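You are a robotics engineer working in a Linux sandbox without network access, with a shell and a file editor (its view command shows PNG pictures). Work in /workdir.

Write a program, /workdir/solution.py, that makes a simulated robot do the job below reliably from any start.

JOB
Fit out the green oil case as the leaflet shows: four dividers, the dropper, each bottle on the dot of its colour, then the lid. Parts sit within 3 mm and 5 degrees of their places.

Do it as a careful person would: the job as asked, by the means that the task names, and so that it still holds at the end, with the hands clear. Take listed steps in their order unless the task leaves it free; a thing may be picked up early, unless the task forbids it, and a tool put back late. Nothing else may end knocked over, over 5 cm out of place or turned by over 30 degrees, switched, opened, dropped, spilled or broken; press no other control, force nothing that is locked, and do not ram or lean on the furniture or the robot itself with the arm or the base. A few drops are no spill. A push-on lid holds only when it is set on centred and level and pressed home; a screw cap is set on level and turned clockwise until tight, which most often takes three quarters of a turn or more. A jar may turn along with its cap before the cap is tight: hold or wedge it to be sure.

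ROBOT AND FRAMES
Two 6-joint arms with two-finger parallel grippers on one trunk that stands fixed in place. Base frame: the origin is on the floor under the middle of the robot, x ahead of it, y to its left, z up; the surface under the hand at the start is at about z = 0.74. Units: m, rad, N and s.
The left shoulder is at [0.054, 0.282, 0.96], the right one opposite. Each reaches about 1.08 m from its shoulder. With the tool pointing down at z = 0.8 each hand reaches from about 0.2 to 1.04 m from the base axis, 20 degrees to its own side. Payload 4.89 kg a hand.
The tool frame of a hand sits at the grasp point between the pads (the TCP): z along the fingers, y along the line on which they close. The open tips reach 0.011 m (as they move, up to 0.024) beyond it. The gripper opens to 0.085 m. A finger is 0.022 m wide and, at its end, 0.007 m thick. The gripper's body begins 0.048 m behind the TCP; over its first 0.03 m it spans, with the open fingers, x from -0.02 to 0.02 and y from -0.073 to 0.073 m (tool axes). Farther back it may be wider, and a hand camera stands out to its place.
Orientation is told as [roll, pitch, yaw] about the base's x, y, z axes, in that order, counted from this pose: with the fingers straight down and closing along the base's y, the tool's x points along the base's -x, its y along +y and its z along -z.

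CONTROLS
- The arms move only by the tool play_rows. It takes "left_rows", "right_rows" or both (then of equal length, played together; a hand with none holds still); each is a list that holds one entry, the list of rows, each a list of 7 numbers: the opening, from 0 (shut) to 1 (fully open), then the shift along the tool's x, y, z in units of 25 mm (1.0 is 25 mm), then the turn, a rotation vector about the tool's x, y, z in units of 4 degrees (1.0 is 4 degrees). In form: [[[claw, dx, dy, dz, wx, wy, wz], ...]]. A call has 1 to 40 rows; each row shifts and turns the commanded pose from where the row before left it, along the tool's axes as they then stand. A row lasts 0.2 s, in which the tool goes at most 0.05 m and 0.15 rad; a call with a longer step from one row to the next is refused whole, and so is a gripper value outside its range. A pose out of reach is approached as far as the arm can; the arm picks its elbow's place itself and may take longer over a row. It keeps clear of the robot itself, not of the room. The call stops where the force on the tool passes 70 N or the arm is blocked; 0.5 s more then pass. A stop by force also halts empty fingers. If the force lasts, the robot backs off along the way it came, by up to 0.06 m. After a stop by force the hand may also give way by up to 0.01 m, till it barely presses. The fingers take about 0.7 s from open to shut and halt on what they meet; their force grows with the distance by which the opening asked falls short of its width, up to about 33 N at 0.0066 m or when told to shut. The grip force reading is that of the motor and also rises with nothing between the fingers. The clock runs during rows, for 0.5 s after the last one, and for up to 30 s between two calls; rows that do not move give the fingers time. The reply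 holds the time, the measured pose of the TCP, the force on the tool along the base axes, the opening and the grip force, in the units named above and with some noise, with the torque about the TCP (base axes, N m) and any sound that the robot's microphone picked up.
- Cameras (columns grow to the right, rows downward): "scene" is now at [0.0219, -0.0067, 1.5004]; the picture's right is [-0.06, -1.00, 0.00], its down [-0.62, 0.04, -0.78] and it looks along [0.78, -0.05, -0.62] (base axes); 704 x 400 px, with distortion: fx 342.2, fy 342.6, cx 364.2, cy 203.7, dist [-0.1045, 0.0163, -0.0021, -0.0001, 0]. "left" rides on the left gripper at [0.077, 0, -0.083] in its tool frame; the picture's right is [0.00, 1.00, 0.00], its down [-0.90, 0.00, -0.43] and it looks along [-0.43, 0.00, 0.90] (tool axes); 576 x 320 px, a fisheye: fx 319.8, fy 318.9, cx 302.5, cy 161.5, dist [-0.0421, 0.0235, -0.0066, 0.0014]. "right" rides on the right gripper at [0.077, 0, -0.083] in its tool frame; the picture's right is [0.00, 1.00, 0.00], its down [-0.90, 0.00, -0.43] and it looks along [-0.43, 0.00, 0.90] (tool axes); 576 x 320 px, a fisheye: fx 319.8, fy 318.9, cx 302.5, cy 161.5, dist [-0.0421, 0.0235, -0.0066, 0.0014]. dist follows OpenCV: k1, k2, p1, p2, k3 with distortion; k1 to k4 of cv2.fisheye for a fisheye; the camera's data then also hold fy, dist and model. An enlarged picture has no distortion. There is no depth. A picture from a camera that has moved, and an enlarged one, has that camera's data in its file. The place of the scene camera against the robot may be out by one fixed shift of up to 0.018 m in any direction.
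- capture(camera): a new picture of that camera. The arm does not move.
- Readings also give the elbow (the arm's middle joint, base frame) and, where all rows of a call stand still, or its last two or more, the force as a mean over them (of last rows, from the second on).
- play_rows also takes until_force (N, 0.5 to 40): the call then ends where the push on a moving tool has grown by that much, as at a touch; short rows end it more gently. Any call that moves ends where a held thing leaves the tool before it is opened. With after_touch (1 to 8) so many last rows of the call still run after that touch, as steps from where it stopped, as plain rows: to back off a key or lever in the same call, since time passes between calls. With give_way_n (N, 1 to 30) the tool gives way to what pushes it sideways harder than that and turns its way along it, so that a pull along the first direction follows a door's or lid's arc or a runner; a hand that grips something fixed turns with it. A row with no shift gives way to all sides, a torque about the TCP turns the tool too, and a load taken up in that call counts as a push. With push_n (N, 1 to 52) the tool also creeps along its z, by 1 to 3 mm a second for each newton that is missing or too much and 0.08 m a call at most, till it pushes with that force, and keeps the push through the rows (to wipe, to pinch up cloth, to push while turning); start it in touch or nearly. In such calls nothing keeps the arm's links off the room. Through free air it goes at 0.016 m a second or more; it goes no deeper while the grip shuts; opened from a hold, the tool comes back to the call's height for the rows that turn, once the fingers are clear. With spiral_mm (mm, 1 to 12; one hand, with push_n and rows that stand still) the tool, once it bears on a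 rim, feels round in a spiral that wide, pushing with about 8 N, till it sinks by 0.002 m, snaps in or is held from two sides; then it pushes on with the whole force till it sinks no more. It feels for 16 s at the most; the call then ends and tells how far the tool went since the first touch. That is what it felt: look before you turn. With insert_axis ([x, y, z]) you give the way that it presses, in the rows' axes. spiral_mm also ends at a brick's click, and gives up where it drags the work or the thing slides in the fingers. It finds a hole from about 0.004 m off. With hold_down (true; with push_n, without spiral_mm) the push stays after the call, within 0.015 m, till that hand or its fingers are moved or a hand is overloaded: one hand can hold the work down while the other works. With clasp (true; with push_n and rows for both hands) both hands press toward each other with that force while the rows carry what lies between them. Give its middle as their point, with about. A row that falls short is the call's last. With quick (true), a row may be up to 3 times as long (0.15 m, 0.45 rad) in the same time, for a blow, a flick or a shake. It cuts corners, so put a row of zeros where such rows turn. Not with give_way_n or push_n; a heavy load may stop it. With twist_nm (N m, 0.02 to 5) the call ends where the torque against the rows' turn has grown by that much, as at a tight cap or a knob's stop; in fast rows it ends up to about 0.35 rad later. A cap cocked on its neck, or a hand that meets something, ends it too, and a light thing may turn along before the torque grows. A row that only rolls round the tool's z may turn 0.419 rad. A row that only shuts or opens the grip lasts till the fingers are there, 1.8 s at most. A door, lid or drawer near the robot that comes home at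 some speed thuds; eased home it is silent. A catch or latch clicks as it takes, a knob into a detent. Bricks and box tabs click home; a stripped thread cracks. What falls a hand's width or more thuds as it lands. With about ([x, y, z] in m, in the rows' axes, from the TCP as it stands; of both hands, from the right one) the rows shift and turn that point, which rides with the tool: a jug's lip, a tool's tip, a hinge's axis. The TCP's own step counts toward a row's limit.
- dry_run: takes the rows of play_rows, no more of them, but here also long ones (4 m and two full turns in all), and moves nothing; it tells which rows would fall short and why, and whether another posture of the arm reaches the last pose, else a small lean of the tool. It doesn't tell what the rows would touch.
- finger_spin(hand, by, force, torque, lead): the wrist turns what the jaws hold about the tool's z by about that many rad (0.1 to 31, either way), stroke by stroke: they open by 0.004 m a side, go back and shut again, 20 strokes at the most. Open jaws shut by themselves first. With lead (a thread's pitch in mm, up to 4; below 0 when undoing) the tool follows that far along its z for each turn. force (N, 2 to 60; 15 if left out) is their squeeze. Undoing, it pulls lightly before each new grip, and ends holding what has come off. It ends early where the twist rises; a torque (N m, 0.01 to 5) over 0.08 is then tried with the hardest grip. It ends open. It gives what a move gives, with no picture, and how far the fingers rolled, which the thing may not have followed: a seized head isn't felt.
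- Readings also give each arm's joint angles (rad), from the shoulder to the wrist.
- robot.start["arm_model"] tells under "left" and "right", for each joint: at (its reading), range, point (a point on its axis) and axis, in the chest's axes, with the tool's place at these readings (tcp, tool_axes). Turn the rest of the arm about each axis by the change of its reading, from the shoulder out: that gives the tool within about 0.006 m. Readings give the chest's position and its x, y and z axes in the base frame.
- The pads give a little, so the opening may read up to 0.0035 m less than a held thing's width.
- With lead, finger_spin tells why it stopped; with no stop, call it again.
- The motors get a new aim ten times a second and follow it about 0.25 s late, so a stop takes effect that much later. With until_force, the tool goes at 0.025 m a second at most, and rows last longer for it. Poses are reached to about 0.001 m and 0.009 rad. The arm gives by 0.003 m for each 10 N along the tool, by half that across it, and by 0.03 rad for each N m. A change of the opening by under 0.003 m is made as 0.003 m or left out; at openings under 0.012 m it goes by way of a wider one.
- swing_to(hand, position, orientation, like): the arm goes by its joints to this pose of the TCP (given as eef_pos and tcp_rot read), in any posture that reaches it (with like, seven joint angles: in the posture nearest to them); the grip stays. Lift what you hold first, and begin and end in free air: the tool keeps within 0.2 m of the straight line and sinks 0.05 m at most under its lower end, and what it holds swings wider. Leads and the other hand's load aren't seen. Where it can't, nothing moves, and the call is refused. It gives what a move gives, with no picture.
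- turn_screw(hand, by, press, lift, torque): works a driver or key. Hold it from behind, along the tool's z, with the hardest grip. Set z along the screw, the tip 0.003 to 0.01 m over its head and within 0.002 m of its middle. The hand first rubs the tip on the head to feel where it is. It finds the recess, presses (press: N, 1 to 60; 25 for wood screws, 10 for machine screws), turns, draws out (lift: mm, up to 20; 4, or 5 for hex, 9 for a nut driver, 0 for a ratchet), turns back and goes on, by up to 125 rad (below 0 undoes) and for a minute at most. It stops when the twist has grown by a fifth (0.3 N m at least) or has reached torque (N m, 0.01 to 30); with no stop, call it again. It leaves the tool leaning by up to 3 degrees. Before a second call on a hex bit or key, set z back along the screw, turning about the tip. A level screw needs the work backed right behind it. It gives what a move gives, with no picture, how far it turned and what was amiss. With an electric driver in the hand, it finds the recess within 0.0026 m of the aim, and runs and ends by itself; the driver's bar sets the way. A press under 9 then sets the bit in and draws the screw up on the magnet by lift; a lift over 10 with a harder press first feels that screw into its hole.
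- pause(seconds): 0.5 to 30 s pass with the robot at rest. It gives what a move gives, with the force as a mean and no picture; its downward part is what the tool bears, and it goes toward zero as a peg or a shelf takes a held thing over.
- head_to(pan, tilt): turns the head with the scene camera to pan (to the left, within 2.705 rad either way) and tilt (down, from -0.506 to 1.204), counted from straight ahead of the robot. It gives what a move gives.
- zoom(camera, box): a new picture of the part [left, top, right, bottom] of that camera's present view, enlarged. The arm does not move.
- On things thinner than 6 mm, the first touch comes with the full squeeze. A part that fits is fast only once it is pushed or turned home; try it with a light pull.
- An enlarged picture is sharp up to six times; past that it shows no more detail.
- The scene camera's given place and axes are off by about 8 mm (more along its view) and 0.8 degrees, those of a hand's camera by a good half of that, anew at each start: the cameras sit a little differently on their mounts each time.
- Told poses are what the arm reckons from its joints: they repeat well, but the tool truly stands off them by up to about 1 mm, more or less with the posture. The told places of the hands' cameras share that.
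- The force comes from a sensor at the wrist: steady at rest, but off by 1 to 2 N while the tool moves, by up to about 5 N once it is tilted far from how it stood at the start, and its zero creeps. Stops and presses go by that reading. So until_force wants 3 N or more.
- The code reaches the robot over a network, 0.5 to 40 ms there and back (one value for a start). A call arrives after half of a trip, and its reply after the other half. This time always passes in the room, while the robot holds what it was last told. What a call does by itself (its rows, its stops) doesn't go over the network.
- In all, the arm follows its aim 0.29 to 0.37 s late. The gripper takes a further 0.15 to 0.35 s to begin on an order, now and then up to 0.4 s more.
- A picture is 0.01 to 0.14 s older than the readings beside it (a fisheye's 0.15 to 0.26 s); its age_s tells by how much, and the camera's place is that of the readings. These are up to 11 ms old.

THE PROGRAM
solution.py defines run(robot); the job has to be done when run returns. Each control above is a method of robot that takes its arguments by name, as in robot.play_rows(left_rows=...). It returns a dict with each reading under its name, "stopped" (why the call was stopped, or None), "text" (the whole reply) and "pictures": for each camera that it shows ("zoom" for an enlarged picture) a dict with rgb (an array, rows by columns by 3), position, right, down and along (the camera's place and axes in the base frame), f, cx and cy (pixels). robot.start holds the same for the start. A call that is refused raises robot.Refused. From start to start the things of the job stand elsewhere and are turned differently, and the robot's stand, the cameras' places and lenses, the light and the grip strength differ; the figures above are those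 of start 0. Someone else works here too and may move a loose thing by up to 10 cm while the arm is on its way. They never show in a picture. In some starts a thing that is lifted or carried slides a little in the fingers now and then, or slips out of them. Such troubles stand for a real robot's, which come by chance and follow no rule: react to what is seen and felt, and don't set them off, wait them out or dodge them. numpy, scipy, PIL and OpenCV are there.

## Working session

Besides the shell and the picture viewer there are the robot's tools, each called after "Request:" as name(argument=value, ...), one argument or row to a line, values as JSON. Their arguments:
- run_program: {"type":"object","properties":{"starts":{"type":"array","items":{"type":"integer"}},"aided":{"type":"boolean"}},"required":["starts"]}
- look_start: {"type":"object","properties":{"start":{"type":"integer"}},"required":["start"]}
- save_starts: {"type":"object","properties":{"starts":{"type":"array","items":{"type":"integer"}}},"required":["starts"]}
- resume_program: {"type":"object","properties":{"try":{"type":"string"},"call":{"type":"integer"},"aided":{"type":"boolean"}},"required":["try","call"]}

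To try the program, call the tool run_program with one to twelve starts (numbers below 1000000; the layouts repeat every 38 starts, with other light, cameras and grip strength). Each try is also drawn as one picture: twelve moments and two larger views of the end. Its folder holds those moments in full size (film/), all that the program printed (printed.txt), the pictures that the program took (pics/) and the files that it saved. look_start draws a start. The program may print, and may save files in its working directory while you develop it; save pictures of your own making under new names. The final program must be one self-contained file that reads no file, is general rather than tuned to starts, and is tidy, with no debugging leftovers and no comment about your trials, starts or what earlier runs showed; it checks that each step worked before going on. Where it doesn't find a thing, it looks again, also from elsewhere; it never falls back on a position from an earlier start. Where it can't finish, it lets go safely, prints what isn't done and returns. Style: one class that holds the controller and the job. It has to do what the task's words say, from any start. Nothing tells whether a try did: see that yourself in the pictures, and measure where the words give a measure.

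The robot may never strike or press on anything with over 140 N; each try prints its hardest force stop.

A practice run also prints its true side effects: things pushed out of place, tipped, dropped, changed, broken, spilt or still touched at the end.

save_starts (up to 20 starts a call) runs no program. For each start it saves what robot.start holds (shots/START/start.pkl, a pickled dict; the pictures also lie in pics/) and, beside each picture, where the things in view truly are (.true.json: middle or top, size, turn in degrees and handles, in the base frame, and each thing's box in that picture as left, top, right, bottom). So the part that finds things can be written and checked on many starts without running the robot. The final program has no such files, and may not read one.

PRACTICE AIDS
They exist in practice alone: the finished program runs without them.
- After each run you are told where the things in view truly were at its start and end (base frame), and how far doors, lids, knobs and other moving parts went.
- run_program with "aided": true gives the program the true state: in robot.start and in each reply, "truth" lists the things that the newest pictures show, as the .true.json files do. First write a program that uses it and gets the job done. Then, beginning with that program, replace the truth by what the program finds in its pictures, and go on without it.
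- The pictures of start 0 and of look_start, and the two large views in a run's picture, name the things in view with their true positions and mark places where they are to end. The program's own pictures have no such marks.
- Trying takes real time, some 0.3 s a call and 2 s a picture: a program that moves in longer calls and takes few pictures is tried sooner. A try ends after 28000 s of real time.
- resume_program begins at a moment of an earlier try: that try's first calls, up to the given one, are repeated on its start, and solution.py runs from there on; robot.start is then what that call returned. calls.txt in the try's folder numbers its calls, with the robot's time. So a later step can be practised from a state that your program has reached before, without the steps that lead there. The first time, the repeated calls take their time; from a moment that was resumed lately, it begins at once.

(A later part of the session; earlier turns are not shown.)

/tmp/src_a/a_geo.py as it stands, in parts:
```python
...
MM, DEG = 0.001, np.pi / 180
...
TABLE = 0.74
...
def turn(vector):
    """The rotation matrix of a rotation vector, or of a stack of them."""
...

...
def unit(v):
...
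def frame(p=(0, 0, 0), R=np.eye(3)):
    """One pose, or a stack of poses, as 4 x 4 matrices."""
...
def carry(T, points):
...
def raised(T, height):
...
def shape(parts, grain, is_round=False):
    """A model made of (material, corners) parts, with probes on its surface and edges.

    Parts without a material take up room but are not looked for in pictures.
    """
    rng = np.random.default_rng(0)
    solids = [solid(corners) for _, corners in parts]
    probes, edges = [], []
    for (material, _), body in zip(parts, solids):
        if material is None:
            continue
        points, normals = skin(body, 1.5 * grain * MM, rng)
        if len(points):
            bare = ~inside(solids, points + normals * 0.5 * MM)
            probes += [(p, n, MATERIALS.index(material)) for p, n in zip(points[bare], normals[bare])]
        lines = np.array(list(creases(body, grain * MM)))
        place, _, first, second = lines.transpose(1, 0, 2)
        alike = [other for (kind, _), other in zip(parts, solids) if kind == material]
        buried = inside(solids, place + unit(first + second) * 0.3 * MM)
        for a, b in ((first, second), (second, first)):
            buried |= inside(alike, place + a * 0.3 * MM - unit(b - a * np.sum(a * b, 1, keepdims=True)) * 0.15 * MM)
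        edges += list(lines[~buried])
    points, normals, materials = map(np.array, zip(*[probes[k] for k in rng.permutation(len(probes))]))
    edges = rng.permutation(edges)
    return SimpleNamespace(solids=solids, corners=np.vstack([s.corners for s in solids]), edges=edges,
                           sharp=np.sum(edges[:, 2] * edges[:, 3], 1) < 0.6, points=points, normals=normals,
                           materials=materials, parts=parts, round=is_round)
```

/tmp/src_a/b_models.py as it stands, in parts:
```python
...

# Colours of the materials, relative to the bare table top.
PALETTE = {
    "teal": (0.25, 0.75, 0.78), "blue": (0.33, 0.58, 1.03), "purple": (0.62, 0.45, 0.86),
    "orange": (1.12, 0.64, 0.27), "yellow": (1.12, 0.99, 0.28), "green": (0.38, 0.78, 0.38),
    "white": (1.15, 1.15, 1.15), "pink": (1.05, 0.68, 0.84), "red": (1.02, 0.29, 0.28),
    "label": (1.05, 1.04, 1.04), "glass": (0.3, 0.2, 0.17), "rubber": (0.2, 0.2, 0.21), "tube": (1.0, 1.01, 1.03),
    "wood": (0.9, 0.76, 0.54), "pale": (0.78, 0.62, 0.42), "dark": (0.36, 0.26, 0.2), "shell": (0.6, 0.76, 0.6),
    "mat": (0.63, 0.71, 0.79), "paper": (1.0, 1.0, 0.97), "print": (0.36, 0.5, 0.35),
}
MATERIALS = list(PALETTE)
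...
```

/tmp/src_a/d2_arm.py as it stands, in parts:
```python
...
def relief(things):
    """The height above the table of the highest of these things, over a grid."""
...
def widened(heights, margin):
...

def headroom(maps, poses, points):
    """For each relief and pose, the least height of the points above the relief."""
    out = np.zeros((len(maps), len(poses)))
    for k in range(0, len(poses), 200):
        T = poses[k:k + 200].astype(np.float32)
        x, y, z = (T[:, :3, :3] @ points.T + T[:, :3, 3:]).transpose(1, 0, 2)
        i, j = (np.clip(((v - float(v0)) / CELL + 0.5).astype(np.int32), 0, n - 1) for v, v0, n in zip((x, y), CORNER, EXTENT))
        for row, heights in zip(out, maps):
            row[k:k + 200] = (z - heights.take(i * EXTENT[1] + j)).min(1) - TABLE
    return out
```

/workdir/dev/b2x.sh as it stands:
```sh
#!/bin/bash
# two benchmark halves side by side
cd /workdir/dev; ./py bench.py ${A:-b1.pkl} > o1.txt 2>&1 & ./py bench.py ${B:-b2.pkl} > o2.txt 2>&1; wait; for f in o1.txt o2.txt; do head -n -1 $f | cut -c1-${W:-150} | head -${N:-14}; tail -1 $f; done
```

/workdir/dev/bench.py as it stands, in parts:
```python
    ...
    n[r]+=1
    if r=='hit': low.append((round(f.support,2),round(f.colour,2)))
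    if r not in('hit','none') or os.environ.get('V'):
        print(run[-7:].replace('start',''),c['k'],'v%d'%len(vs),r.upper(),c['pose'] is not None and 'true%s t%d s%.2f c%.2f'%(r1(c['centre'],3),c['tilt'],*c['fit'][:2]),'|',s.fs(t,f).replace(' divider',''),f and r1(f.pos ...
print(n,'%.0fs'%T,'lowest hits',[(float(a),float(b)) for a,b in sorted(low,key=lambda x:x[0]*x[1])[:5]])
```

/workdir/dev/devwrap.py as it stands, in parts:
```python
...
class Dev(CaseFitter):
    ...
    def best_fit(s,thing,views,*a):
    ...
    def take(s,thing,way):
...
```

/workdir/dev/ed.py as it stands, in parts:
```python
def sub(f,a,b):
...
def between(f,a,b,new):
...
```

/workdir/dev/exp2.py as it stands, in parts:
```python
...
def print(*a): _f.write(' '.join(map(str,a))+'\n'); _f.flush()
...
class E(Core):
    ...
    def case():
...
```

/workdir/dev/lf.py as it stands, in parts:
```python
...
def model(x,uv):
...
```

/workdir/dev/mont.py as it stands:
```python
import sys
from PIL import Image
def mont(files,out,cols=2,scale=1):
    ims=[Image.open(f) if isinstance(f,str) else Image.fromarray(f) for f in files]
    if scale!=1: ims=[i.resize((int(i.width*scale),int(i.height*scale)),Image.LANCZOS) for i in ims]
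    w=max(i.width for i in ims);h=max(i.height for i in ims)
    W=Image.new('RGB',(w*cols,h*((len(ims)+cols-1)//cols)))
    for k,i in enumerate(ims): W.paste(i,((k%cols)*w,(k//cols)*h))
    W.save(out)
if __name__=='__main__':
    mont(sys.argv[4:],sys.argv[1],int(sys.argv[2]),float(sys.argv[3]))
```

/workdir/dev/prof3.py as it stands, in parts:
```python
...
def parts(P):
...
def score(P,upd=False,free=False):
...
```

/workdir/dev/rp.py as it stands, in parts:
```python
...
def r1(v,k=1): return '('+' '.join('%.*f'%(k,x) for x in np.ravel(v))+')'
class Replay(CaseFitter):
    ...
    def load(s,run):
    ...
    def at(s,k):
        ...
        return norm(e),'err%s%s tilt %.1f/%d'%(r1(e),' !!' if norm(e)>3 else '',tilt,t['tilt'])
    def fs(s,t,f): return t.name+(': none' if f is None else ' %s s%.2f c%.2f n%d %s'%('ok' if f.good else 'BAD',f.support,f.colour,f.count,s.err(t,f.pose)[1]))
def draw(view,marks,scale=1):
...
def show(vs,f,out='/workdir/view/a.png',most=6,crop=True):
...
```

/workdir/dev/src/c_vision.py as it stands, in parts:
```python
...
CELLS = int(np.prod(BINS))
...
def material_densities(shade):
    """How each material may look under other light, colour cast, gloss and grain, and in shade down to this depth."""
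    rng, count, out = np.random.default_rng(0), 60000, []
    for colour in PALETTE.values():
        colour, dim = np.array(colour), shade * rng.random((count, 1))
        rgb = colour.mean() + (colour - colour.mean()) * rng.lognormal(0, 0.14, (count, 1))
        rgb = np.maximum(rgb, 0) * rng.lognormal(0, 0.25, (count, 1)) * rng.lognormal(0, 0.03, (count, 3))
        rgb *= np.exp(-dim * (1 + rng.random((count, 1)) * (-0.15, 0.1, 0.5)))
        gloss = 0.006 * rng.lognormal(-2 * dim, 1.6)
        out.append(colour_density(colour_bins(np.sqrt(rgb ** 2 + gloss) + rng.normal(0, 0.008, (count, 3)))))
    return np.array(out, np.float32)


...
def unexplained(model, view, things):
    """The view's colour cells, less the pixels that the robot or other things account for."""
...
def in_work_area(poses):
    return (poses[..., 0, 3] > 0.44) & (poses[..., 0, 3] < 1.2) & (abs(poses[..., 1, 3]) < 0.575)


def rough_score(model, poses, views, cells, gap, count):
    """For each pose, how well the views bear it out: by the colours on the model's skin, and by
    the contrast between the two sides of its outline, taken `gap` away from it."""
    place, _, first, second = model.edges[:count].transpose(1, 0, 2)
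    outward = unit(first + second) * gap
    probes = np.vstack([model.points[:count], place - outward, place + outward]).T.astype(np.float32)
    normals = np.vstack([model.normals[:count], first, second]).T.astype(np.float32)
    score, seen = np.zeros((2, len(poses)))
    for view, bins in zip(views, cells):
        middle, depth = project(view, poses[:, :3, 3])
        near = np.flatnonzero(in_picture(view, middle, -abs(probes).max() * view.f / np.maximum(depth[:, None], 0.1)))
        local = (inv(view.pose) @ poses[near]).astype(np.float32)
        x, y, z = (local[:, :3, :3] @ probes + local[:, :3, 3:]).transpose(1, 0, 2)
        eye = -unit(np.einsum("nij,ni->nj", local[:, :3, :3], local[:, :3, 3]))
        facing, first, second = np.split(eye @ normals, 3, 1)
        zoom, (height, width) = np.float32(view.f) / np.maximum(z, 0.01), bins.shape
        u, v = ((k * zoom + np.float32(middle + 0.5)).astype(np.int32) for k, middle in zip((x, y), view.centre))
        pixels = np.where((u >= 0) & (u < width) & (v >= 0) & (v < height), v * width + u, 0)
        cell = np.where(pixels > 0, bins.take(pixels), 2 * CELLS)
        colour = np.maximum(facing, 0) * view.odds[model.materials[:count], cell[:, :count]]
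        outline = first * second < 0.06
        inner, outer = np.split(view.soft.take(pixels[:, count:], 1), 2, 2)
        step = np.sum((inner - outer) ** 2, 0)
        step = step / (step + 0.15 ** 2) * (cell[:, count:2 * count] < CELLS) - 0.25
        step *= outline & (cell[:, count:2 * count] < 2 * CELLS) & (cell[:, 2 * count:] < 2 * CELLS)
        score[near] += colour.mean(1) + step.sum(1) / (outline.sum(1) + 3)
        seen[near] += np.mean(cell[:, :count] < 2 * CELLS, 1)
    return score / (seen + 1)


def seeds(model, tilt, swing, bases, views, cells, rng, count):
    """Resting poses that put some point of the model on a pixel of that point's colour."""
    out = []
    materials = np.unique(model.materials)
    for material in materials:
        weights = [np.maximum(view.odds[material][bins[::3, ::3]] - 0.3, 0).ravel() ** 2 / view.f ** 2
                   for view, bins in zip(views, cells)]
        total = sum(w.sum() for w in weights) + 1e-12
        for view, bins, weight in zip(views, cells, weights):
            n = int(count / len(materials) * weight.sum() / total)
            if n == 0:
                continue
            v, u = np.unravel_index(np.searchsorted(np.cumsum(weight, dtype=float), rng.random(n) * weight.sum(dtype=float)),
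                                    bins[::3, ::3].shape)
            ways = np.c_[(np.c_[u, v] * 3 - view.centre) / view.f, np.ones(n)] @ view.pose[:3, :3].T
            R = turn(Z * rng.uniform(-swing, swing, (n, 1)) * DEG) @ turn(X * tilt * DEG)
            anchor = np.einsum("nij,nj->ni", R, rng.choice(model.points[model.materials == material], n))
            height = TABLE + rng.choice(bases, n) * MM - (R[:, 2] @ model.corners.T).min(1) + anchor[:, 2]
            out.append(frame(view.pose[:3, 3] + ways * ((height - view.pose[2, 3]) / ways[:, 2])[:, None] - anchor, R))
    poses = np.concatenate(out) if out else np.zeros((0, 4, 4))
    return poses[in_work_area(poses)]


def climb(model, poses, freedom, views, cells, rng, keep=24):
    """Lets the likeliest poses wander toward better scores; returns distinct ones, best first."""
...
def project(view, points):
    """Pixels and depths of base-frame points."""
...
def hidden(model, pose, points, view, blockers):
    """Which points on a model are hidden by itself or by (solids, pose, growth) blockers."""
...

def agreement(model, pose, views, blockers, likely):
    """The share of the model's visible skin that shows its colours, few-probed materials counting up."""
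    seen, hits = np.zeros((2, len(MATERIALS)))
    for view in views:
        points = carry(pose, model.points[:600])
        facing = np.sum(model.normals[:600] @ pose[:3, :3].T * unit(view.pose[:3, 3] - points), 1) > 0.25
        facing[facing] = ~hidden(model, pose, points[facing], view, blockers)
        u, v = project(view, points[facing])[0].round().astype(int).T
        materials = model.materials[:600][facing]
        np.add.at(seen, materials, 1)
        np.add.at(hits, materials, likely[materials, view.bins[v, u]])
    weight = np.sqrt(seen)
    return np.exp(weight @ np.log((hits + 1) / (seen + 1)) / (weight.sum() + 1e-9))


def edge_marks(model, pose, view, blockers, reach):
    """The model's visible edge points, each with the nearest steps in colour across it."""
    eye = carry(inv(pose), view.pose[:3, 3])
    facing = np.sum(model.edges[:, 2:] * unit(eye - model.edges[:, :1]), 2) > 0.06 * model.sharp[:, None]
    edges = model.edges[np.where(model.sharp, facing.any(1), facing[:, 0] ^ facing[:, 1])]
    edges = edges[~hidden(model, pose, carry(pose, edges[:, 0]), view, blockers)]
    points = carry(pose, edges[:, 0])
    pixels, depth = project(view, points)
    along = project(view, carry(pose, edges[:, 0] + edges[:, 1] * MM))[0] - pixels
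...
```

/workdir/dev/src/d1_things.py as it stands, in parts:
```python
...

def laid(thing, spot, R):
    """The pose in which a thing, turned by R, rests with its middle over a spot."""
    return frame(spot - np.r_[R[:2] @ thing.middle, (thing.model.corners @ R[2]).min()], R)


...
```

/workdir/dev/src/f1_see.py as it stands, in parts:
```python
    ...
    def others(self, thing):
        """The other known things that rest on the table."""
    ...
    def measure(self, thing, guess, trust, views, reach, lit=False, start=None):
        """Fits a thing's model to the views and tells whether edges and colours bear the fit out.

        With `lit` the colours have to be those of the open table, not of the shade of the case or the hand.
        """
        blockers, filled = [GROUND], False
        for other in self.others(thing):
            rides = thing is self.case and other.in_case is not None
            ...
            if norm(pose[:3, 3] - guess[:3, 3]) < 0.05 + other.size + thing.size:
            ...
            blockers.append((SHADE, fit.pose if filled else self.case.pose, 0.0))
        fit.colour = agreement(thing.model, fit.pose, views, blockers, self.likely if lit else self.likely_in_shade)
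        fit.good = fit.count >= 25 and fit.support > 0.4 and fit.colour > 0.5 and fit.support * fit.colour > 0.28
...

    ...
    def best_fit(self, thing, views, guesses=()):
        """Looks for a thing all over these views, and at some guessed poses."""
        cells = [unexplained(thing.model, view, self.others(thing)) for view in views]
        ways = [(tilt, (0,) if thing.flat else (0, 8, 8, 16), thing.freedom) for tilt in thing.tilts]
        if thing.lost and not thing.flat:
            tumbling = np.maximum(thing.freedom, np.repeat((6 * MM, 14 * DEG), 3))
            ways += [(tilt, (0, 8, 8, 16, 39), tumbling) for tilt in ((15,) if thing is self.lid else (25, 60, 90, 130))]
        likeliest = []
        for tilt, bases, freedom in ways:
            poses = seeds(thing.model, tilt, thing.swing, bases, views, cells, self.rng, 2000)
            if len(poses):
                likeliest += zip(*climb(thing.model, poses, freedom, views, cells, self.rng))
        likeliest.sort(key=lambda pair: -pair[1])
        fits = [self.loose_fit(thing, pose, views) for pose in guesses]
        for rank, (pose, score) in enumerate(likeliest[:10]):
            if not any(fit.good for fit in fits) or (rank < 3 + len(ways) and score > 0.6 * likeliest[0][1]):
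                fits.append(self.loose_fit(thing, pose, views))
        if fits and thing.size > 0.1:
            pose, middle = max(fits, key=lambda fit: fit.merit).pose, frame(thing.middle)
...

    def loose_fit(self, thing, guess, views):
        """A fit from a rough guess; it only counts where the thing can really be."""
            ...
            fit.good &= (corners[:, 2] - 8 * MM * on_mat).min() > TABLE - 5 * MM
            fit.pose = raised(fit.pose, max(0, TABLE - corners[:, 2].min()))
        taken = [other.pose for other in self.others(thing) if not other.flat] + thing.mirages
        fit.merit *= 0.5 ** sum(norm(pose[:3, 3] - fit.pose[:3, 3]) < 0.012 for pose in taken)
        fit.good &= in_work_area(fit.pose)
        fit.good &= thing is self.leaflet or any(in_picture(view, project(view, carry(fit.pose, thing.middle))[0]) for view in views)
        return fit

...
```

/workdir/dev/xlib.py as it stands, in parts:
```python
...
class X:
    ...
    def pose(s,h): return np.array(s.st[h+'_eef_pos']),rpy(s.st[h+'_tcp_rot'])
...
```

```bash
cd /workdir/dev; cat ed.py; cp -r src src_022; cat > e1.py <<'E'
from ed import *
sub('b_models.py','''    "wood": (0.9, 0.76, 0.54), "pale": (0.78, 0.62, 0.42), "dark": (0.36, 0.26, 0.2), "shell": (0.6, 0.76, 0.6),
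    "mat": (0.63, 0.71, 0.79), "paper": (1.0, 1.0, 0.97), "print": (0.36, 0.5, 0.35),
''','''    "wood": (0.9, 0.76, 0.54), "shell": (0.6, 0.76, 0.6),
    "mat": (0.63, 0.71, 0.79), "paper": (1.0, 1.0, 0.97), "print": (0.36, 0.5, 0.35),
    "pale": [(0.68, 0.54, 0.37), (1.0, 0.8, 0.57)], "dark": [(0.34, 0.25, 0.19), (0.6, 0.46, 0.38), (0.76, 0.66, 0.61)],
''')
sub('b_models.py','# Colours of the materials, relative to the bare table top.','# Colours of the materials, relative to the bare table top. Dividers shine when they lie flat.')
sub('c_vision.py','''    for colour in PALETTE.values():
        colour, dim = np.array(colour), shade * rng.random((count, 1))
        rgb = colour.mean() + (colour - colour.mean()) * rng.lognormal(0, 0.14, (count, 1))
''','''    for colours in PALETTE.values():
        rgb, dim = rng.choice(np.atleast_2d(colours), count), shade * rng.random((count, 1))
        rgb += (rgb - rgb.mean(1, keepdims=True)) * (rng.lognormal(0, 0.14, (count, 1)) - 1)
''')
sub('d2_arm.py','''def headroom(maps''','''def settled(thing, poses, heights, rng):
    """Poses of a thing let down onto a relief, and rocked there until they lie as low as they can."""
    points = np.vstack([rng.choice(thing.model.corners, 60), thing.model.points[:180]]).astype(np.float32)
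    levers = norm(np.cross(np.eye(3)[:, None], points), axis=2).max(1)
    level = np.full(len(poses), np.inf)
    for sway in np.r_[0, np.geomspace(12, 1.5, 16)] * MM:
        rocked = poses @ frame(R=turn(rng.normal(0, sway / levers, (len(poses), 3)) * (rng.random((len(poses), 3)) < 0.5)))
        rocked = raised(rocked, -headroom([heights], rocked, points).T)
        middles = rocked[:, 2] @ np.r_[thing.middle, 1]
        poses, level = np.where((middles < level)[:, None, None], rocked, poses), np.minimum(middles, level)
    return poses


def headroom(maps''')
between('f1_see.py','        cells = [unexplained(thing.model, view, self.others(thing)) for view in views]','        likeliest.sort(','''        cells = [unexplained(thing.model, view, self.others(thing)) for view in views]
        bases = (0,) if thing.flat else (0, 8, 8, 16)
        starts = [(seeds(thing.model, (tilt,), thing.swing, bases, views, cells, self.rng, 2000), thing.freedom, cells)
                  for tilt in thing.tilts]
        if thing.lost and not thing.flat:
            starts += self.tumbles(thing, views, cells)
        likeliest = [pair for poses, freedom, cells in starts if len(poses)
                     for pair in zip(*climb(thing.model, poses, freedom, views, cells, self.rng))]
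''')
sub('f1_see.py','rank < 3 + len(ways)','rank < 3 + len(starts)')
sub('f1_see.py','''    def loose_fit(self''','''    def tumbles(self, thing, views, cells):
        """Ways in which a thing may have come to lie after a fall, with the freedom and the pixels to judge them by.

        In the case, a divider looks like the wood around it, so there all pixels count.
        """
        heights, freedom = widened(self.relief(thing), 1.5 * MM), np.maximum(thing.freedom, np.repeat((5 * MM, 12 * DEG), 3))
        tilts = (0, 15) if thing is self.lid else range(30, 151, 15)
        starts = [(seeds(thing.model, tilts, 180, (0, 8, 16), views, cells, self.rng, 3000), cells)]
        if self.case.found:
            cells = [unexplained(thing.model, view, [t for t in self.others(thing) if t is not self.case]) for view in views]
            count = 6000
            R = turn(Z * self.rng.uniform(0, 2 * np.pi, (count, 1))) @ turn(X * self.rng.choice(tilts, (count, 1)) * DEG)
            starts.append((frame(carry(self.case.pose, self.case.middle + self.rng.normal(0, 0.04, (count, 3))), R), cells))
        return [(settled(thing, poses, heights, self.rng), freedom, cells) for poses, cells in starts if len(poses)]

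    def loose_fit(self''')
sub('c_vision.py','def seeds(model, tilt, swing','def seeds(model, tilts, swing')
sub('c_vision.py','turn(X * tilt * DEG)\n            anchor','turn(X * rng.choice(tilts, (n, 1)) * DEG)\n            anchor')
E
./py e1.py;  SEL="'divider' in c['name'] and (c['pose'] is None or c['tilt']>5)" N=16 ./b2x.sh
```

```text
def sub(f,a,b):
    f='/workdir/dev/'+(f if f.endswith('devwrap.py') or '/' in f else 'src/'+f); s=open(f).read(); assert s.count(a)==1,(f,s.count(a),a); open(f,'w').write(s.replace(a,b))
def between(f,a,b,new):
    f='/workdir/dev/src/'+f; s=open(f).read(); i=s.index(a); j=s.index(b,i) if b else len(s); open(f,'w').write(s[:i]+new+s[j:])
_0 318 v2 WRONG true(0.642 0.037 0.767) t98 s0.72 c0.88 | pale ok s0.71 c0.92 n301 err(-2.5 2.7 5.1) !! tilt 97.3/98 (0.640 0.040 0.772)
_0 397 v4 WRONG true(0.628 0.035 0.768) t77 s0.77 c1.00 | pale ok s0.48 c0.98 n899 err(38.9 -6.0 17.8) !! tilt 92.1/77 (0.667 0.029 0.786)
_0 419 v4 WRONG true(0.628 0.035 0.768) t77 s0.77 c1.00 | pale ok s0.62 c0.83 n898 err(48.6 -0.8 8.2) !! tilt 52.2/77 (0.677 0.034 0.776)
_0 441 v4 WRONG true(0.628 0.035 0.768) t77 s0.77 c1.00 | pale ok s0.50 c0.94 n942 err(50.1 -6.9 5.2) !! tilt 129.6/77 (0.678 0.028 0.773)
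_0 629 v4 WRONG true(0.628 0.030 0.767) t69 s0.80 c0.99 | pale ok s0.48 c0.98 n1049 err(41.8 -3.7 16.3) !! tilt 89.5/69 (0.670 0.026 0.783)
_0 651 v4 WRONG true(0.628 0.030 0.767) t69 s0.80 c0.97 | pale ok s0.54 c0.92 n934 err(32.4 2.4 18.0) !! tilt 129.1/69 (0.660 0.032 0.785)
_0 673 v4 WRONG true(0.628 0.030 0.767) t69 s0.80 c0.97 | pale ok s0.54 c0.89 n971 err(43.0 4.3 11.9) !! tilt 162.6/69 (0.671 0.034 0.779)
_1 275 v2 WRONG true(0.567 -0.024 0.783) t73 s0.74 c0.96 | dark ok s0.64 c0.99 n712 err(11.1 50.8 -0.3) !! tilt 92.4/73 (0.578 0.027 0.783)
_1 286 v4 WRONG true(0.567 -0.024 0.783) t73 s0.71 c0.69 | dark ok s0.63 c0.95 n717 err(53.5 9.5 11.4) !! tilt 124.1/73 (0.620 -0.014 0.794)
_1 317 v2 FALSE False | dark ok s0.64 c0.66 n346 err(399.3 75.7 -11.4) !! tilt 48.3/0 (1.181 0.271 0.752)
_1 338 v4 WRONG true(0.567 -0.024 0.783) t73 s0.72 c0.69 | dark ok s0.67 c1.00 n711 err(1.3 49.5 6.8) !! tilt 86.8/73 (0.568 0.026 0.790)
_1 348 v12 WRONG true(0.567 -0.024 0.783) t73 s0.74 c0.82 | dark ok s0.59 c1.00 n875 err(0.1 48.9 2.1) !! tilt 81.4/73 (0.567 0.025 0.785)
_1 679 v4 WRONG true(0.564 -0.025 0.784) t71 s0.71 c0.69 | dark ok s0.68 c1.00 n684 err(3.4 49.2 2.1) !! tilt 95.6/71 (0.567 0.024 0.786)
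_1 689 v12 WRONG true(0.564 -0.025 0.784) t71 s0.73 c0.82 | dark ok s0.62 c1.00 n1045 err(5.0 49.8 0.4) !! tilt 93.3/71 (0.569 0.025 0.784)
_1 709 v4 WRONG true(0.564 -0.025 0.784) t71 s0.72 c0.70 | dark ok s0.67 c1.00 n716 err(2.5 50.3 7.8) !! tilt 87.1/71 (0.566 0.025 0.792)
_1 719 v12 WRONG true(0.564 -0.025 0.784) t71 s0.73 c0.82 | dark ok s0.56 c0.99 n1006 err(-4.3 47.4 6.2) !! tilt 86.5/71 (0.560 0.022 0.790)
{'hit': 35, 'miss': 0, 'wrong': 18, 'none': 2, 'false': 1} 106s lowest hits [(0.57, 0.99), (0.6, 0.99), (0.65, 0.97), (0.66, 0.99), (0.71, 1.0)]
_5 291 v2 WRONG true(0.626 -0.007 0.779) t91 s0.78 c1.00 | dark ok s0.66 c1.00 n414 err(-44.4 26.8 3.0) !! tilt 84.3/91 (0.582 0.020 0.782)
_5 316 v2 FALSE False | dark ok s0.59 c1.00 n329 err(180.6 -213.3 -2.1) !! tilt 33.5/0 (0.964 0.047 0.761)
_5 323 v4 WRONG true(0.626 -0.007 0.779) t91 s0.83 c0.95 | dark ok s0.65 c0.87 n728 err(22.5 38.3 6.7) !! tilt 106.5/91 (0.648 0.031 0.786)
_5 329 v12 MISS true(0.626 -0.007 0.779) t91 s0.79 c0.97 | dark: none None
_5 573 v4 WRONG true(0.626 -0.007 0.779) t91 s0.83 c0.95 | dark ok s0.65 c0.88 n714 err(24.6 38.9 3.0) !! tilt 106.3/91 (0.651 0.032 0.782)
_5 580 v12 WRONG true(0.626 -0.007 0.779) t91 s0.79 c0.97 | dark ok s0.42 c0.90 n1319 err(-12.1 -32.7 3.6) !! tilt 87.8/91 (0.614 -0.040 0.783)
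_5 670 v4 WRONG true(0.626 -0.007 0.779) t91 s0.83 c0.95 | dark ok s0.64 c0.88 n717 err(20.5 38.5 7.9) !! tilt 106.8/91 (0.646 0.032 0.787)
_5 676 v2 WRONG true(0.626 -0.007 0.779) t91 s0.79 c0.98 | dark ok s0.71 c1.00 n618 err(-46.6 26.4 4.7) !! tilt 88.3/91 (0.579 0.019 0.784)
13 325 v2 WRONG true(0.751 0.237 0.761) t38 s0.69 c0.97 | pale ok s0.65 c0.88 n349 err(3.0 -1.1 -11.8) !! tilt 92.2/38 (0.754 0.236 0.749)
13 430 v4 WRONG true(0.622 0.104 0.741) t90 s0.93 c1.00 | pale ok s0.54 c0.99 n642 err(19.0 -39.9 24.3) !! tilt 98.1/0 (0.566 -0.010 0.785)
13 440 v12 WRONG true(0.622 0.104 0.741) t90 s0.88 c1.00 | pale ok s0.48 c0.93 n1123 err(43.1 -59.0 17.4) !! tilt 88.2/0 (0.590 -0.029 0.778)
13 466 v2 WRONG true(0.622 0.104 0.741) t90 s0.85 c1.00 | pale ok s0.73 c0.92 n251 err(25.5 -52.4 34.2) !! tilt 155.1/0 (0.572 -0.022 0.795)
13 621 v4 WRONG true(0.724 -0.071 0.742) t90 s0.11 c0.00 | dark ok s0.64 c1.00 n527 err(28.5 -28.8 29.2) !! tilt 75.4/0 (0.578 -0.026 0.790)
13 632 v12 WRONG true(0.724 -0.071 0.742) t90 s0.09 c0.01 | dark ok s0.57 c1.00 n934 err(40.3 -26.1 19.0) !! tilt 87.0/0 (0.589 -0.023 0.780)
13 652 v4 WRONG true(0.724 -0.071 0.742) t90 s0.10 c0.01 | dark ok s0.63 c1.00 n608 err(32.8 -21.8 30.1) !! tilt 76.6/0 (0.582 -0.019 0.791)
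13 663 v12 WRONG true(0.724 -0.071 0.742) t90 s0.09 c0.01 | dark ok s0.51 c0.99 n1125 err(40.0 -25.6 21.2) !! tilt 92.8/0 (0.589 -0.023 0.782)
{'hit': 39, 'miss': 1, 'wrong': 16, 'none': 9, 'false': 1} 102s lowest hits [(0.67, 0.98), (0.7, 0.96), (0.68, 1.0), (0.7, 0.98), (0.69, 1.0)]
```

```bash
cd /workdir/dev; cat > bv.py <<'E'
"""bv.py RUN:k ... : show the found (left) and the true (right) fit of benchmark cases"""
from rp import *
cases=sum([pickle.load(open(p,'rb')) for p in sorted(glob.glob('b[0-9]*.pkl'))],[]); ims=[]
class H(Replay):
    def loose_fit(s,t,g,vs):
        f=super().loose_fit(t,g,vs); s.fits.append(f); return f
for a in sys.argv[1:]:
    r,k=a.split(':'); c=[c for c in cases if c['run'].endswith(r) and c['k']==int(k)][0]
    s=H().load(c['run']); s.fits=[]; e,t,vs=s.at(c['k']); t.lost=1; t.found=False; f=s.best_fit(t,vs); print(a,s.fs(t,f),f and '%.2f'%f.merit)
    if os.environ.get('V'):
        for g in s.fits: print('     ',s.fs(t,g),'%.2f'%g.merit)
    ims+=show(vs,f,None,1) if f else []
    if c['pose'] is not None:
        g=s.loose_fit(t,c['pose'],vs); print('   true',s.fs(t,g),'%.2f'%g.merit); ims+=show(vs,g,None,1)
mont([cv2.resize(i,(330,330),interpolation=cv2.INTER_AREA) for i in ims],'/workdir/view/a.png',4)
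E
./py bv.py start1:275 start1:286 start5:291 start0:397 start13:621 start13:466
```

```text
start1:275 dark divider ok s0.64 c0.99 n712 err(11.1 50.8 -0.3) !! tilt 92.4/73 3.30
   true dark divider ok s0.74 c0.99 n674 err(0.8 0.9 -1.4) tilt 72.5/73 3.74
start1:286 dark divider ok s0.63 c0.95 n717 err(53.5 9.5 11.4) !! tilt 124.1/73 3.12
   true dark divider ok s0.72 c1.00 n516 err(0.7 0.7 -1.5) tilt 73.5/73 3.45
start5:291 dark divider ok s0.66 c1.00 n414 err(-44.4 26.8 3.0) !! tilt 84.3/91 2.98
   true dark divider ok s0.78 c1.00 n611 err(0.0 -0.9 -1.1) tilt 91.0/91 3.85
start0:397 pale divider ok s0.48 c0.98 n899 err(38.9 -6.0 17.8) !! tilt 92.1/77 2.61
   true pale divider ok s0.77 c1.00 n413 err(-0.4 -0.6 -1.8) tilt 76.7/77 3.48
start13:621 dark divider ok s0.64 c1.00 n527 err(28.5 -28.8 29.2) !! tilt 75.4/0 3.08
   true dark divider BAD s0.12 c0.00 n310 err(0.4 0.7 25.9) !! tilt 92.7/90 0.00
start13:466 pale divider ok s0.73 c0.92 n251 err(25.5 -52.4 34.2) !! tilt 155.1/0 2.65
   true pale divider ok s0.85 c1.00 n60 err(0.7 0.0 1.2) tilt 88.4/90 2.38
```

View /workdir/view/a.png

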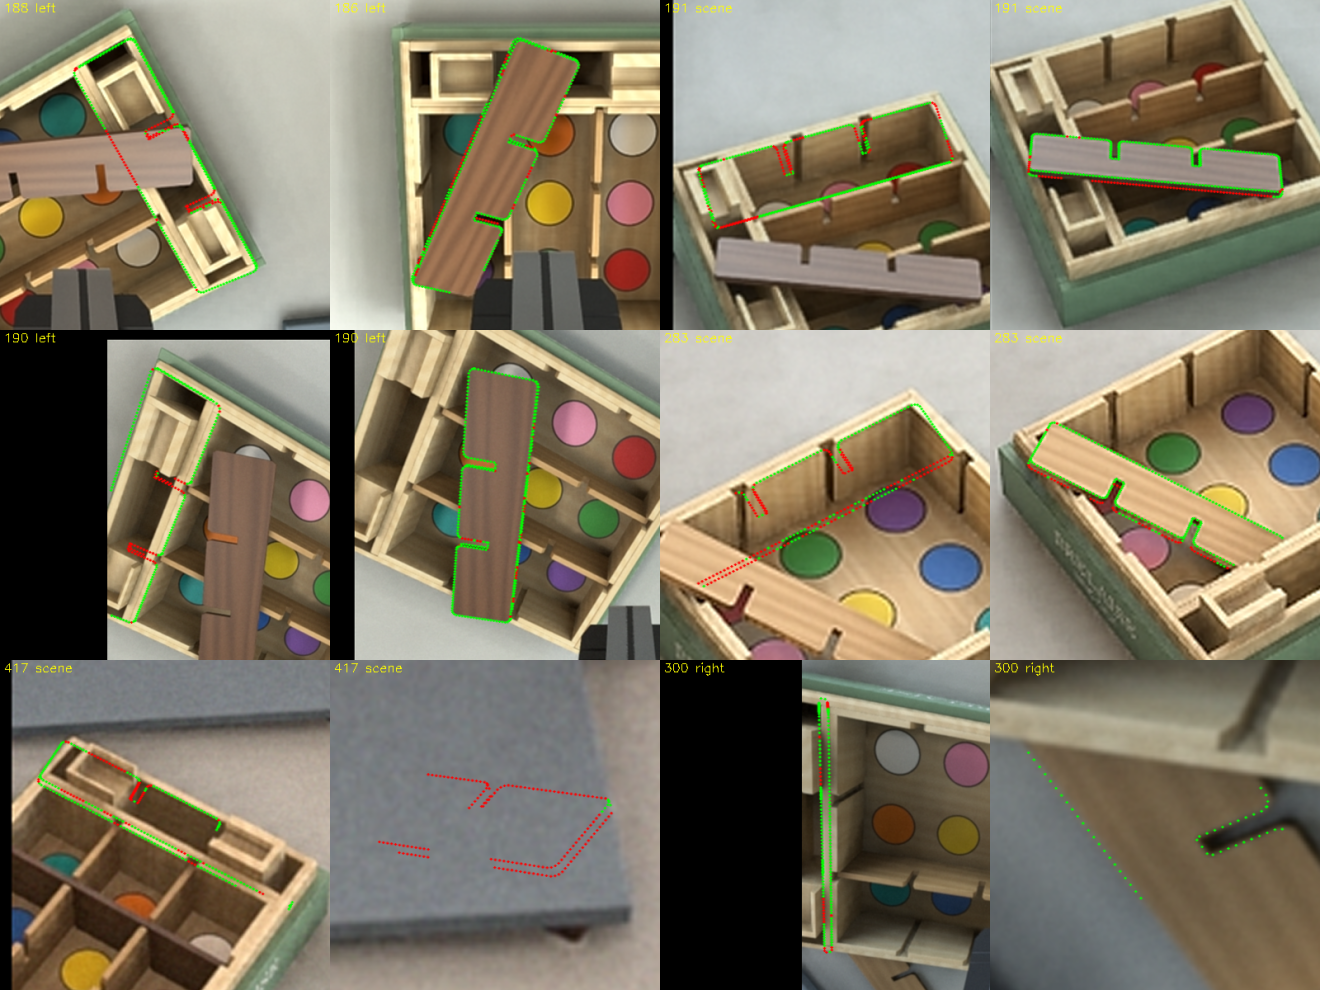

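```bash
cd /workdir/dev; cat > e1.py <<'E'
from ed import *
sub('c_vision.py','''        score[near] += colour.mean(1) + step.sum(1) / (outline.sum(1) + 3)
''','''        score[near] += colour.mean(1) + step.sum(1) / (outline.sum(1) + 3)
        if model.plain:
            weight = np.maximum(facing, 0) * (cell[:, :count] < 2 * CELLS)
            tones = view.soft.take(pixels[:, :count], 1)
            blots = np.sum((tones - np.sum(tones * weight, 2, keepdims=True) / (weight.sum(1, keepdims=True) + 1e-6)) ** 2, 0)
            score[near] -= np.sum(weight * blots / (blots + 0.25 ** 2), 1) / (weight.sum(1) + 3)
''')
sub('c_vision.py','''    """For each pose, how well the views bear it out: by the colours on the model's skin, and by
    the contrast between the two sides of its outline, taken `gap` away from it."""''','''    """For each pose, how well the views bear it out: by the colours on the model's skin, by how even
    they are if it is plain, and by the contrast between the two sides of its outline, `gap` away from it."""''')
sub('a_geo.py','round=is_round)','round=is_round, plain=parts[0][0] in ("pale", "dark"))')
between('c_vision.py','def agreement(','def edge_marks','''def agreement(model, pose, views, blockers, likely):
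    """The share of the model's visible skin that shows its colours, few-probed materials counting up,
    and the share that is of one even tone."""
    seen, hits = np.zeros((2, len(MATERIALS)))
    even = 0
    for view in views:
        points = carry(pose, model.points[:600])
        facing = np.sum(model.normals[:600] @ pose[:3, :3].T * unit(view.pose[:3, 3] - points), 1) > 0.25
        facing[facing] = ~hidden(model, pose, points[facing], view, blockers)
        if facing.any():
            u, v = project(view, points[facing])[0].round().astype(int).T
            materials, tones = model.materials[:600][facing], np.log(view.soft.reshape(3, *view.bins.shape)[:, v, u] + 0.1)
            np.add.at(seen, materials, 1)
            np.add.at(hits, materials, likely[materials, view.bins[v, u]])
            even += np.sum(abs(tones - np.median(tones, 1, keepdims=True)).max(0) < 0.2)
    weight = np.sqrt(seen)
    return np.exp(weight @ np.log((hits + 1) / (seen + 1)) / (weight.sum() + 1e-9)), (even + 1) / (seen.sum() + 1)


''')
sub('f1_see.py','fit.colour = agreement(','fit.colour, fit.even = agreement(')
sub('f1_see.py','''        taken = [other''','''        if thing.model.plain:
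            fit.merit *= fit.even
        taken = [other''')
sub('dev/../rp.py'.replace('dev/../','./'),"' %s s%.2f c%.2f n%d %s'%('ok' if f.good else 'BAD',f.support,f.colour,f.count,","' %s s%.2f c%.2f e%.2f n%d %s'%('ok' if f.good else 'BAD',f.support,f.colour,f.even,f.count,")
sub('./bench.py',"(round(f.support,2),round(f.colour,2))","(round(f.support,2),round(f.colour,2),round(f.even,2))")
sub('./bench.py',"[(float(a),float(b)) for a,b in sorted(low,key=lambda x:x[0]*x[1])[:5]]","[r1(a,2) for a in sorted(low,key=np.prod)[:7]]")
E
./py e1.py;  SEL="'divider' in c['name'] and (c['pose'] is None or c['tilt']>5)" N=16 ./b2x.sh
```

```text
_0 318 v2 WRONG true(0.642 0.037 0.767) t98 s0.72 c0.88 | pale ok s0.76 c1.00 e1.00 n228 err(2.7 -2.2 -8.1) !! tilt 101.7/98 (0.645 0.035 0.759)
_0 397 v4 WRONG true(0.628 0.035 0.768) t77 s0.77 c1.00 | pale ok s0.74 c1.00 e0.96 n453 err(-10.9 -1.9 12.3) !! tilt 69.9/77 (0.617 0.033 0.780)
_0 441 v4 WRONG true(0.628 0.035 0.768) t77 s0.77 c1.00 | pale ok s0.41 c1.00 e1.00 n587 err(53.3 5.8 -0.7) !! tilt 126.5/77 (0.681 0.041 0.767)
_0 629 v4 WRONG true(0.628 0.030 0.767) t69 s0.80 c0.99 | pale ok s0.47 c0.98 e0.53 n781 err(27.1 -65.3 17.0) !! tilt 101.0/69 (0.655 -0.035 0.784)
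_0 651 v4 WRONG true(0.628 0.030 0.767) t69 s0.80 c0.97 | pale ok s0.48 c0.98 e0.44 n1051 err(40.7 -4.0 17.7) !! tilt 89.6/69 (0.669 0.026 0.785)
_0 673 v4 WRONG true(0.628 0.030 0.767) t69 s0.80 c0.97 | pale ok s0.55 c1.00 e0.66 n1005 err(46.4 -1.9 6.4) !! tilt 128.9/69 (0.674 0.028 0.773)
_1 185 v2 WRONG true(0.563 0.075 0.766) t90 s0.77 c1.00 | pale ok s0.62 c0.99 e0.83 n662 err(-1.8 -0.3 5.2) !! tilt 93.3/90 (0.561 0.075 0.771)
_1 317 v2 FALSE False | dark ok s0.65 c0.66 e0.86 n348 err(399.4 76.4 -8.9) !! tilt 49.5/0 (1.181 0.271 0.754)
_1 327 v2 FALSE False | dark ok s0.42 c0.68 e0.82 n360 err(395.7 75.0 -11.0) !! tilt 58.1/0 (1.178 0.270 0.752)
_3 287 v4 WRONG true(0.609 -0.020 0.780) t92 s0.70 c0.99 | dark ok s0.75 c1.00 e1.00 n351 err(24.3 -0.1 -29.4) !! tilt 90.2/92 (0.633 -0.020 0.751)
_3 327 v4 WRONG true(0.609 -0.020 0.780) t92 s0.70 c0.99 | dark ok s0.74 c1.00 e1.00 n379 err(21.4 -0.1 -26.0) !! tilt 90.2/92 (0.630 -0.020 0.754)
{'hit': 44, 'miss': 0, 'wrong': 9, 'none': 1, 'false': 2} 112s lowest hits ['(0.68 0.99 0.88)', '(0.74 0.99 0.86)', '(0.73 1.00 0.87)', '(0.70 1.00 0.91)', '(0.77 1.00 0.83)', '(0.69 1.00 0.93)', '(0.70 1.00 0.92)']
_5 316 v2 FALSE False | dark ok s0.45 c1.00 e0.96 n41 err(129.0 -174.3 -14.2) !! tilt 91.0/0 (0.912 0.086 0.749)
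_5 340 v2 FALSE False | dark ok s0.61 c0.55 e0.82 n378 err(53.4 -301.2 -19.1) !! tilt 161.5/91 (0.679 -0.308 0.760)
_5 553 v2 FALSE False | dark ok s0.68 c1.00 e1.00 n27 err(180.9 -22.5 20.5) !! tilt 164.7/90 (1.025 0.228 0.769)
13 325 v2 WRONG true(0.751 0.237 0.761) t38 s0.69 c0.97 | pale ok s0.65 c0.88 e0.71 n349 err(3.1 -1.1 -11.8) !! tilt 92.1/38 (0.754 0.236 0.749)
13 420 v2 WRONG true(0.622 0.104 0.741) t90 s0.89 c1.00 | pale ok s0.56 c0.98 e0.94 n396 err(-3.2 1.8 11.6) !! tilt 95.3/90 (0.619 0.106 0.753)
13 430 v4 WRONG true(0.622 0.104 0.741) t90 s0.93 c1.00 | pale ok s0.54 c0.98 e0.67 n628 err(12.3 -37.8 28.0) !! tilt 99.1/0 (0.559 -0.008 0.789)
13 440 v12 WRONG true(0.622 0.104 0.741) t90 s0.88 c1.00 | pale ok s0.64 c0.81 e0.82 n1400 err(144.0 -81.8 10.7) !! tilt 110.5/90 (0.766 0.022 0.752)
13 466 v2 WRONG true(0.622 0.104 0.741) t90 s0.85 c1.00 | pale ok s0.41 c0.79 e0.67 n43 err(-24.8 1.5 37.8) !! tilt 52.3/90 (0.597 0.106 0.779)
13 476 v2 WRONG true(0.622 0.104 0.741) t90 s0.84 c0.99 | pale ok s0.68 c0.96 e0.94 n130 err(-1.4 38.9 1.6) !! tilt 87.5/90 (0.621 0.143 0.743)
13 599 v2 FALSE False | dark ok s0.47 c0.76 e0.92 n433 err(52.9 216.7 14.3) !! tilt 31.8/90 (0.777 0.146 0.756)
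13 621 v4 WRONG true(0.724 -0.071 0.742) t90 s0.11 c0.00 | dark ok s0.86 c1.00 e0.89 n297 err(40.4 -44.5 25.8) !! tilt 61.1/0 (0.589 -0.041 0.787)
13 632 v12 WRONG true(0.724 -0.071 0.742) t90 s0.09 c0.01 | dark ok s0.52 c0.62 e1.00 n353 err(-81.2 40.6 0.6) !! tilt 24.7/0 (0.468 0.044 0.762)
13 652 v4 WRONG true(0.724 -0.071 0.742) t90 s0.10 c0.01 | dark ok s0.71 c1.00 e0.82 n270 err(50.3 -40.3 16.3) !! tilt 36.8/0 (0.599 -0.037 0.777)
13 663 v12 WRONG true(0.724 -0.071 0.742) t90 s0.09 c0.01 | dark ok s0.46 c0.89 e0.89 n550 err(214.7 -480.2 16.4) !! tilt 36.7/90 (0.939 -0.551 0.758)
13 684 v4 WRONG true(0.724 -0.071 0.742) t90 s0.11 c0.00 | dark ok s0.69 c1.00 e0.90 n200 err(33.7 56.2 10.7) !! tilt 29.9/0 (0.583 0.059 0.772)
13 693 v12 MISS true(0.724 -0.071 0.742) t90 s0.08 c0.00 | dark: none None
{'hit': 44, 'miss': 1, 'wrong': 11, 'none': 6, 'false': 4} 114s lowest hits ['(0.81 1.00 0.60)', '(0.75 1.00 0.69)', '(0.56 1.00 0.95)', '(0.60 1.00 0.93)', '(0.70 0.99 0.82)', '(0.69 0.97 0.85)', '(0.69 1.00 0.87)']
```

```bash
cd /workdir/dev; cat > e1.py <<'E'
from ed import *
between('f1_see.py','        if fits and thing.size > 0.1:','    def tumbles','''        if fits and (thing.size > 0.1 or thing.lost):
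            fits += [self.loose_fit(thing, pose, views) for pose in lookalikes(thing, max(fits, key=lambda fit: fit.merit).pose, views)]
        return max((fit for fit in fits if fit.good), key=lambda fit: fit.merit, default=None)

''')
sub('f1_see.py','''            fit.pose = raised(fit.pose, max(0, TABLE - corners[:, 2].min()))
''','''            fit.pose = raised(fit.pose, max(0, TABLE - corners[:, 2].min()))
            if thing.lost:
                ground = widened(relief(self.others(thing)), 4 * MM)
                fit.good &= headroom([ground], fit.pose[None], thing.model.points[:400])[0, 0] < 0.01
''')
sub('f1_see.py','''            fit.merit *= fit.even
''','''            fit.merit *= fit.even
            fit.good &= fit.support * fit.colour * fit.even > 0.42
''')
sub('d1_things.py','''def laid(''','''def lookalikes(thing, pose, views):
    """Other poses in which a thing looks much the same: turned if it is large, else nearer, farther or mirrored in depth."""
    middle = frame(thing.middle)
    if thing.size > 0.1:
        return pose @ middle @ frame(R=turn(Z * np.arange(4)[:, None] * np.pi / 2)) @ inv(middle)
    ray = unit(sum(unit(pose[:3, 3] - view.pose[:3, 3]) for view in views))
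    mirrored = frame(pose[:3, 3], (np.eye(3) - 2 * np.outer(ray, ray)) @ pose[:3, :3] * (1, -1, 1))
    return [mirrored] + [frame(ray * step * MM) @ pose for step in (-20, -8, 8, 20)]


def laid(''')
sub('c_vision.py','(poses[..., 0, 3] < 1.2)','(poses[..., 0, 3] < 1.16)')
E
./py e1.py;  SEL="'divider' in c['name']" N=16 ./b2x.sh
```

```text
_0 318 v2 WRONG true(0.642 0.037 0.767) t98 s0.72 c0.88 | pale ok s0.76 c1.00 e1.00 n228 err(2.7 -2.2 -8.1) !! tilt 101.7/98 (0.645 0.035 0.759)
_0 329 v4 WRONG true(0.642 0.037 0.767) t98 s0.80 c0.99 | pale ok s0.77 c0.99 e0.94 n540 err(-10.7 -1.4 11.7) !! tilt 93.1/98 (0.631 0.036 0.779)
_0 629 v4 MISS true(0.628 0.030 0.767) t69 s0.80 c0.99 | pale: none None
_0 651 v4 WRONG true(0.628 0.030 0.767) t69 s0.80 c0.97 | pale ok s0.49 c1.00 e1.00 n278 err(60.1 6.3 -5.8) !! tilt 172.1/69 (0.688 0.036 0.761)
_0 673 v4 MISS true(0.628 0.030 0.767) t69 s0.80 c0.97 | pale: none None
_3 287 v4 WRONG true(0.609 -0.020 0.780) t92 s0.70 c0.99 | dark ok s0.75 c1.00 e1.00 n351 err(24.3 -0.1 -29.4) !! tilt 90.2/92 (0.633 -0.020 0.751)
_3 327 v4 WRONG true(0.609 -0.020 0.780) t92 s0.70 c0.99 | dark ok s0.74 c1.00 e1.00 n379 err(21.4 -0.1 -26.0) !! tilt 90.2/92 (0.630 -0.020 0.754)
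{'hit': 64, 'miss': 2, 'wrong': 5, 'none': 3, 'false': 0} 169s lowest hits ['(0.74 1.00 0.74)', '(0.85 0.98 0.72)', '(0.84 0.99 0.73)', '(0.66 1.00 0.92)', '(0.74 0.99 0.86)', '(0.73 1.00 0.87)', '(0.76 0.96 0.88)']
_5 313 v4 WRONG true(0.626 -0.007 0.779) t91 s0.83 c0.97 | dark ok s0.84 c1.00 e1.00 n458 err(9.1 0.1 -11.0) !! tilt 91.4/91 (0.635 -0.007 0.768)
_5 316 v2 FALSE False | dark ok s0.45 c1.00 e0.96 n41 err(129.0 -174.3 -14.2) !! tilt 91.0/0 (0.912 0.086 0.749)
_5 323 v4 WRONG true(0.626 -0.007 0.779) t91 s0.83 c0.95 | dark ok s0.84 c1.00 e1.00 n459 err(9.3 0.0 -11.4) !! tilt 91.4/91 (0.635 -0.007 0.768)
_5 553 v2 FALSE False | dark ok s0.68 c1.00 e1.00 n27 err(180.9 -22.5 20.5) !! tilt 164.7/90 (1.025 0.228 0.769)
_5 573 v4 WRONG true(0.626 -0.007 0.779) t91 s0.83 c0.95 | dark ok s0.84 c1.00 e1.00 n449 err(10.3 0.0 -12.6) !! tilt 91.4/91 (0.636 -0.007 0.766)
_5 670 v4 WRONG true(0.626 -0.007 0.779) t91 s0.83 c0.95 | dark ok s0.84 c1.00 e1.00 n455 err(9.7 0.0 -11.8) !! tilt 91.4/91 (0.636 -0.007 0.767)
_6 317 v2 WRONG true(0.651 -0.007 0.761) t0 s0.76 c0.96 | pale ok s0.54 c1.00 e1.00 n280 err(-8.9 -1.7 -14.0) !! tilt 101.9/0 (0.642 -0.009 0.747)
_6 327 v2 WRONG true(0.651 -0.007 0.761) t0 s0.80 c1.00 | pale ok s0.62 c1.00 e1.00 n217 err(-9.6 0.7 -13.1) !! tilt 90.1/0 (0.641 -0.006 0.748)
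_6 333 v2 WRONG true(0.651 -0.007 0.761) t0 s0.82 c1.00 | pale ok s0.55 c0.97 e0.78 n221 err(-11.0 31.1 29.9) !! tilt 16.7/0 (0.640 0.024 0.791)
_6 341 v2 WRONG true(0.651 -0.007 0.761) t0 s0.82 c1.00 | pale ok s0.90 c1.00 e1.00 n275 err(7.5 -0.6 -2.2) !! tilt 160.0/0 (0.658 -0.008 0.759)
_6 452 v2 WRONG true(0.655 -0.011 0.793) t3 s0.81 c0.97 | dark ok s0.76 c1.00 e0.81 n201 err(26.9 -34.2 -1.6) !! tilt 153.3/3 (0.682 -0.045 0.791)
_6 472 v2 WRONG true(0.655 -0.011 0.793) t3 s0.85 c0.98 | dark ok s0.61 c1.00 e0.92 n237 err(-73.0 -29.1 10.7) !! tilt 3.7/0 (0.553 -0.037 0.772)
13 325 v2 MISS true(0.751 0.237 0.761) t38 s0.69 c0.97 | pale: none None
13 340 v2 WRONG true(0.764 0.257 0.763) t5 s0.89 c0.96 | dark ok s0.73 c0.95 e0.72 n275 err(5.6 -0.7 -0.5) !! tilt 156.7/0 (0.796 0.254 0.762)
13 420 v2 WRONG true(0.622 0.104 0.741) t90 s0.89 c1.00 | pale ok s0.56 c0.98 e0.94 n396 err(-3.2 1.8 11.6) !! tilt 95.3/90 (0.619 0.106 0.753)
13 430 v4 WRONG true(0.622 0.104 0.741) t90 s0.93 c1.00 | pale ok s0.68 c0.88 e0.93 n1243 err(144.3 -83.9 13.1) !! tilt 115.8/90 (0.766 0.020 0.754)
{'hit': 49, 'miss': 4, 'wrong': 20, 'none': 7, 'false': 3} 170s lowest hits ['(0.81 1.00 0.60)', '(0.76 0.99 0.68)', '(0.77 0.97 0.72)', '(0.69 0.97 0.85)', '(0.69 1.00 0.87)', '(0.68 0.98 0.92)', '(0.79 1.00 0.79)']
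```

```bash
cd /workdir/dev; ./py bv.py start13:325 start13:420 start6:341 start6:452 start13:340 start0:318
```

```text
start13:325 pale divider: none None
   true pale divider ok s0.68 c0.97 e0.79 n502 err(-0.7 -0.3 -1.2) tilt 38.1/38 2.47
start13:420 pale divider ok s0.56 c0.98 e0.94 n396 err(-3.2 1.8 11.6) !! tilt 95.3/90 2.32
   true pale divider BAD s0.00 c1.00 e0.99 n0 err(-0.8 -0.3 1.7) tilt 87.4/90 0.00
start6:341 pale divider ok s0.90 c1.00 e1.00 n275 err(7.5 -0.6 -2.2) !! tilt 160.0/0 3.65
   true pale divider ok s0.83 c1.00 e1.00 n450 err(0.6 -0.6 -0.8) tilt 0.1/0 3.80
start6:452 dark divider ok s0.76 c1.00 e0.81 n201 err(26.9 -34.2 -1.6) !! tilt 153.3/3 2.32
   true dark divider ok s0.81 c0.99 e0.83 n568 err(-0.4 -1.6 -1.0) tilt 2.4/3 3.26
start13:340 dark divider ok s0.73 c0.95 e0.72 n275 err(5.6 -0.7 -0.5) !! tilt 156.7/0 2.05
   true dark divider ok s0.89 c0.92 e0.60 n320 err(-1.0 -0.3 -0.6) tilt 5.0/5 2.09
start0:318 pale divider ok s0.76 c1.00 e1.00 n228 err(2.7 -2.2 -8.1) !! tilt 101.7/98 2.96
   true pale divider ok s0.72 c0.89 e0.88 n301 err(-1.0 1.5 1.1) tilt 97.7/98 2.34
```

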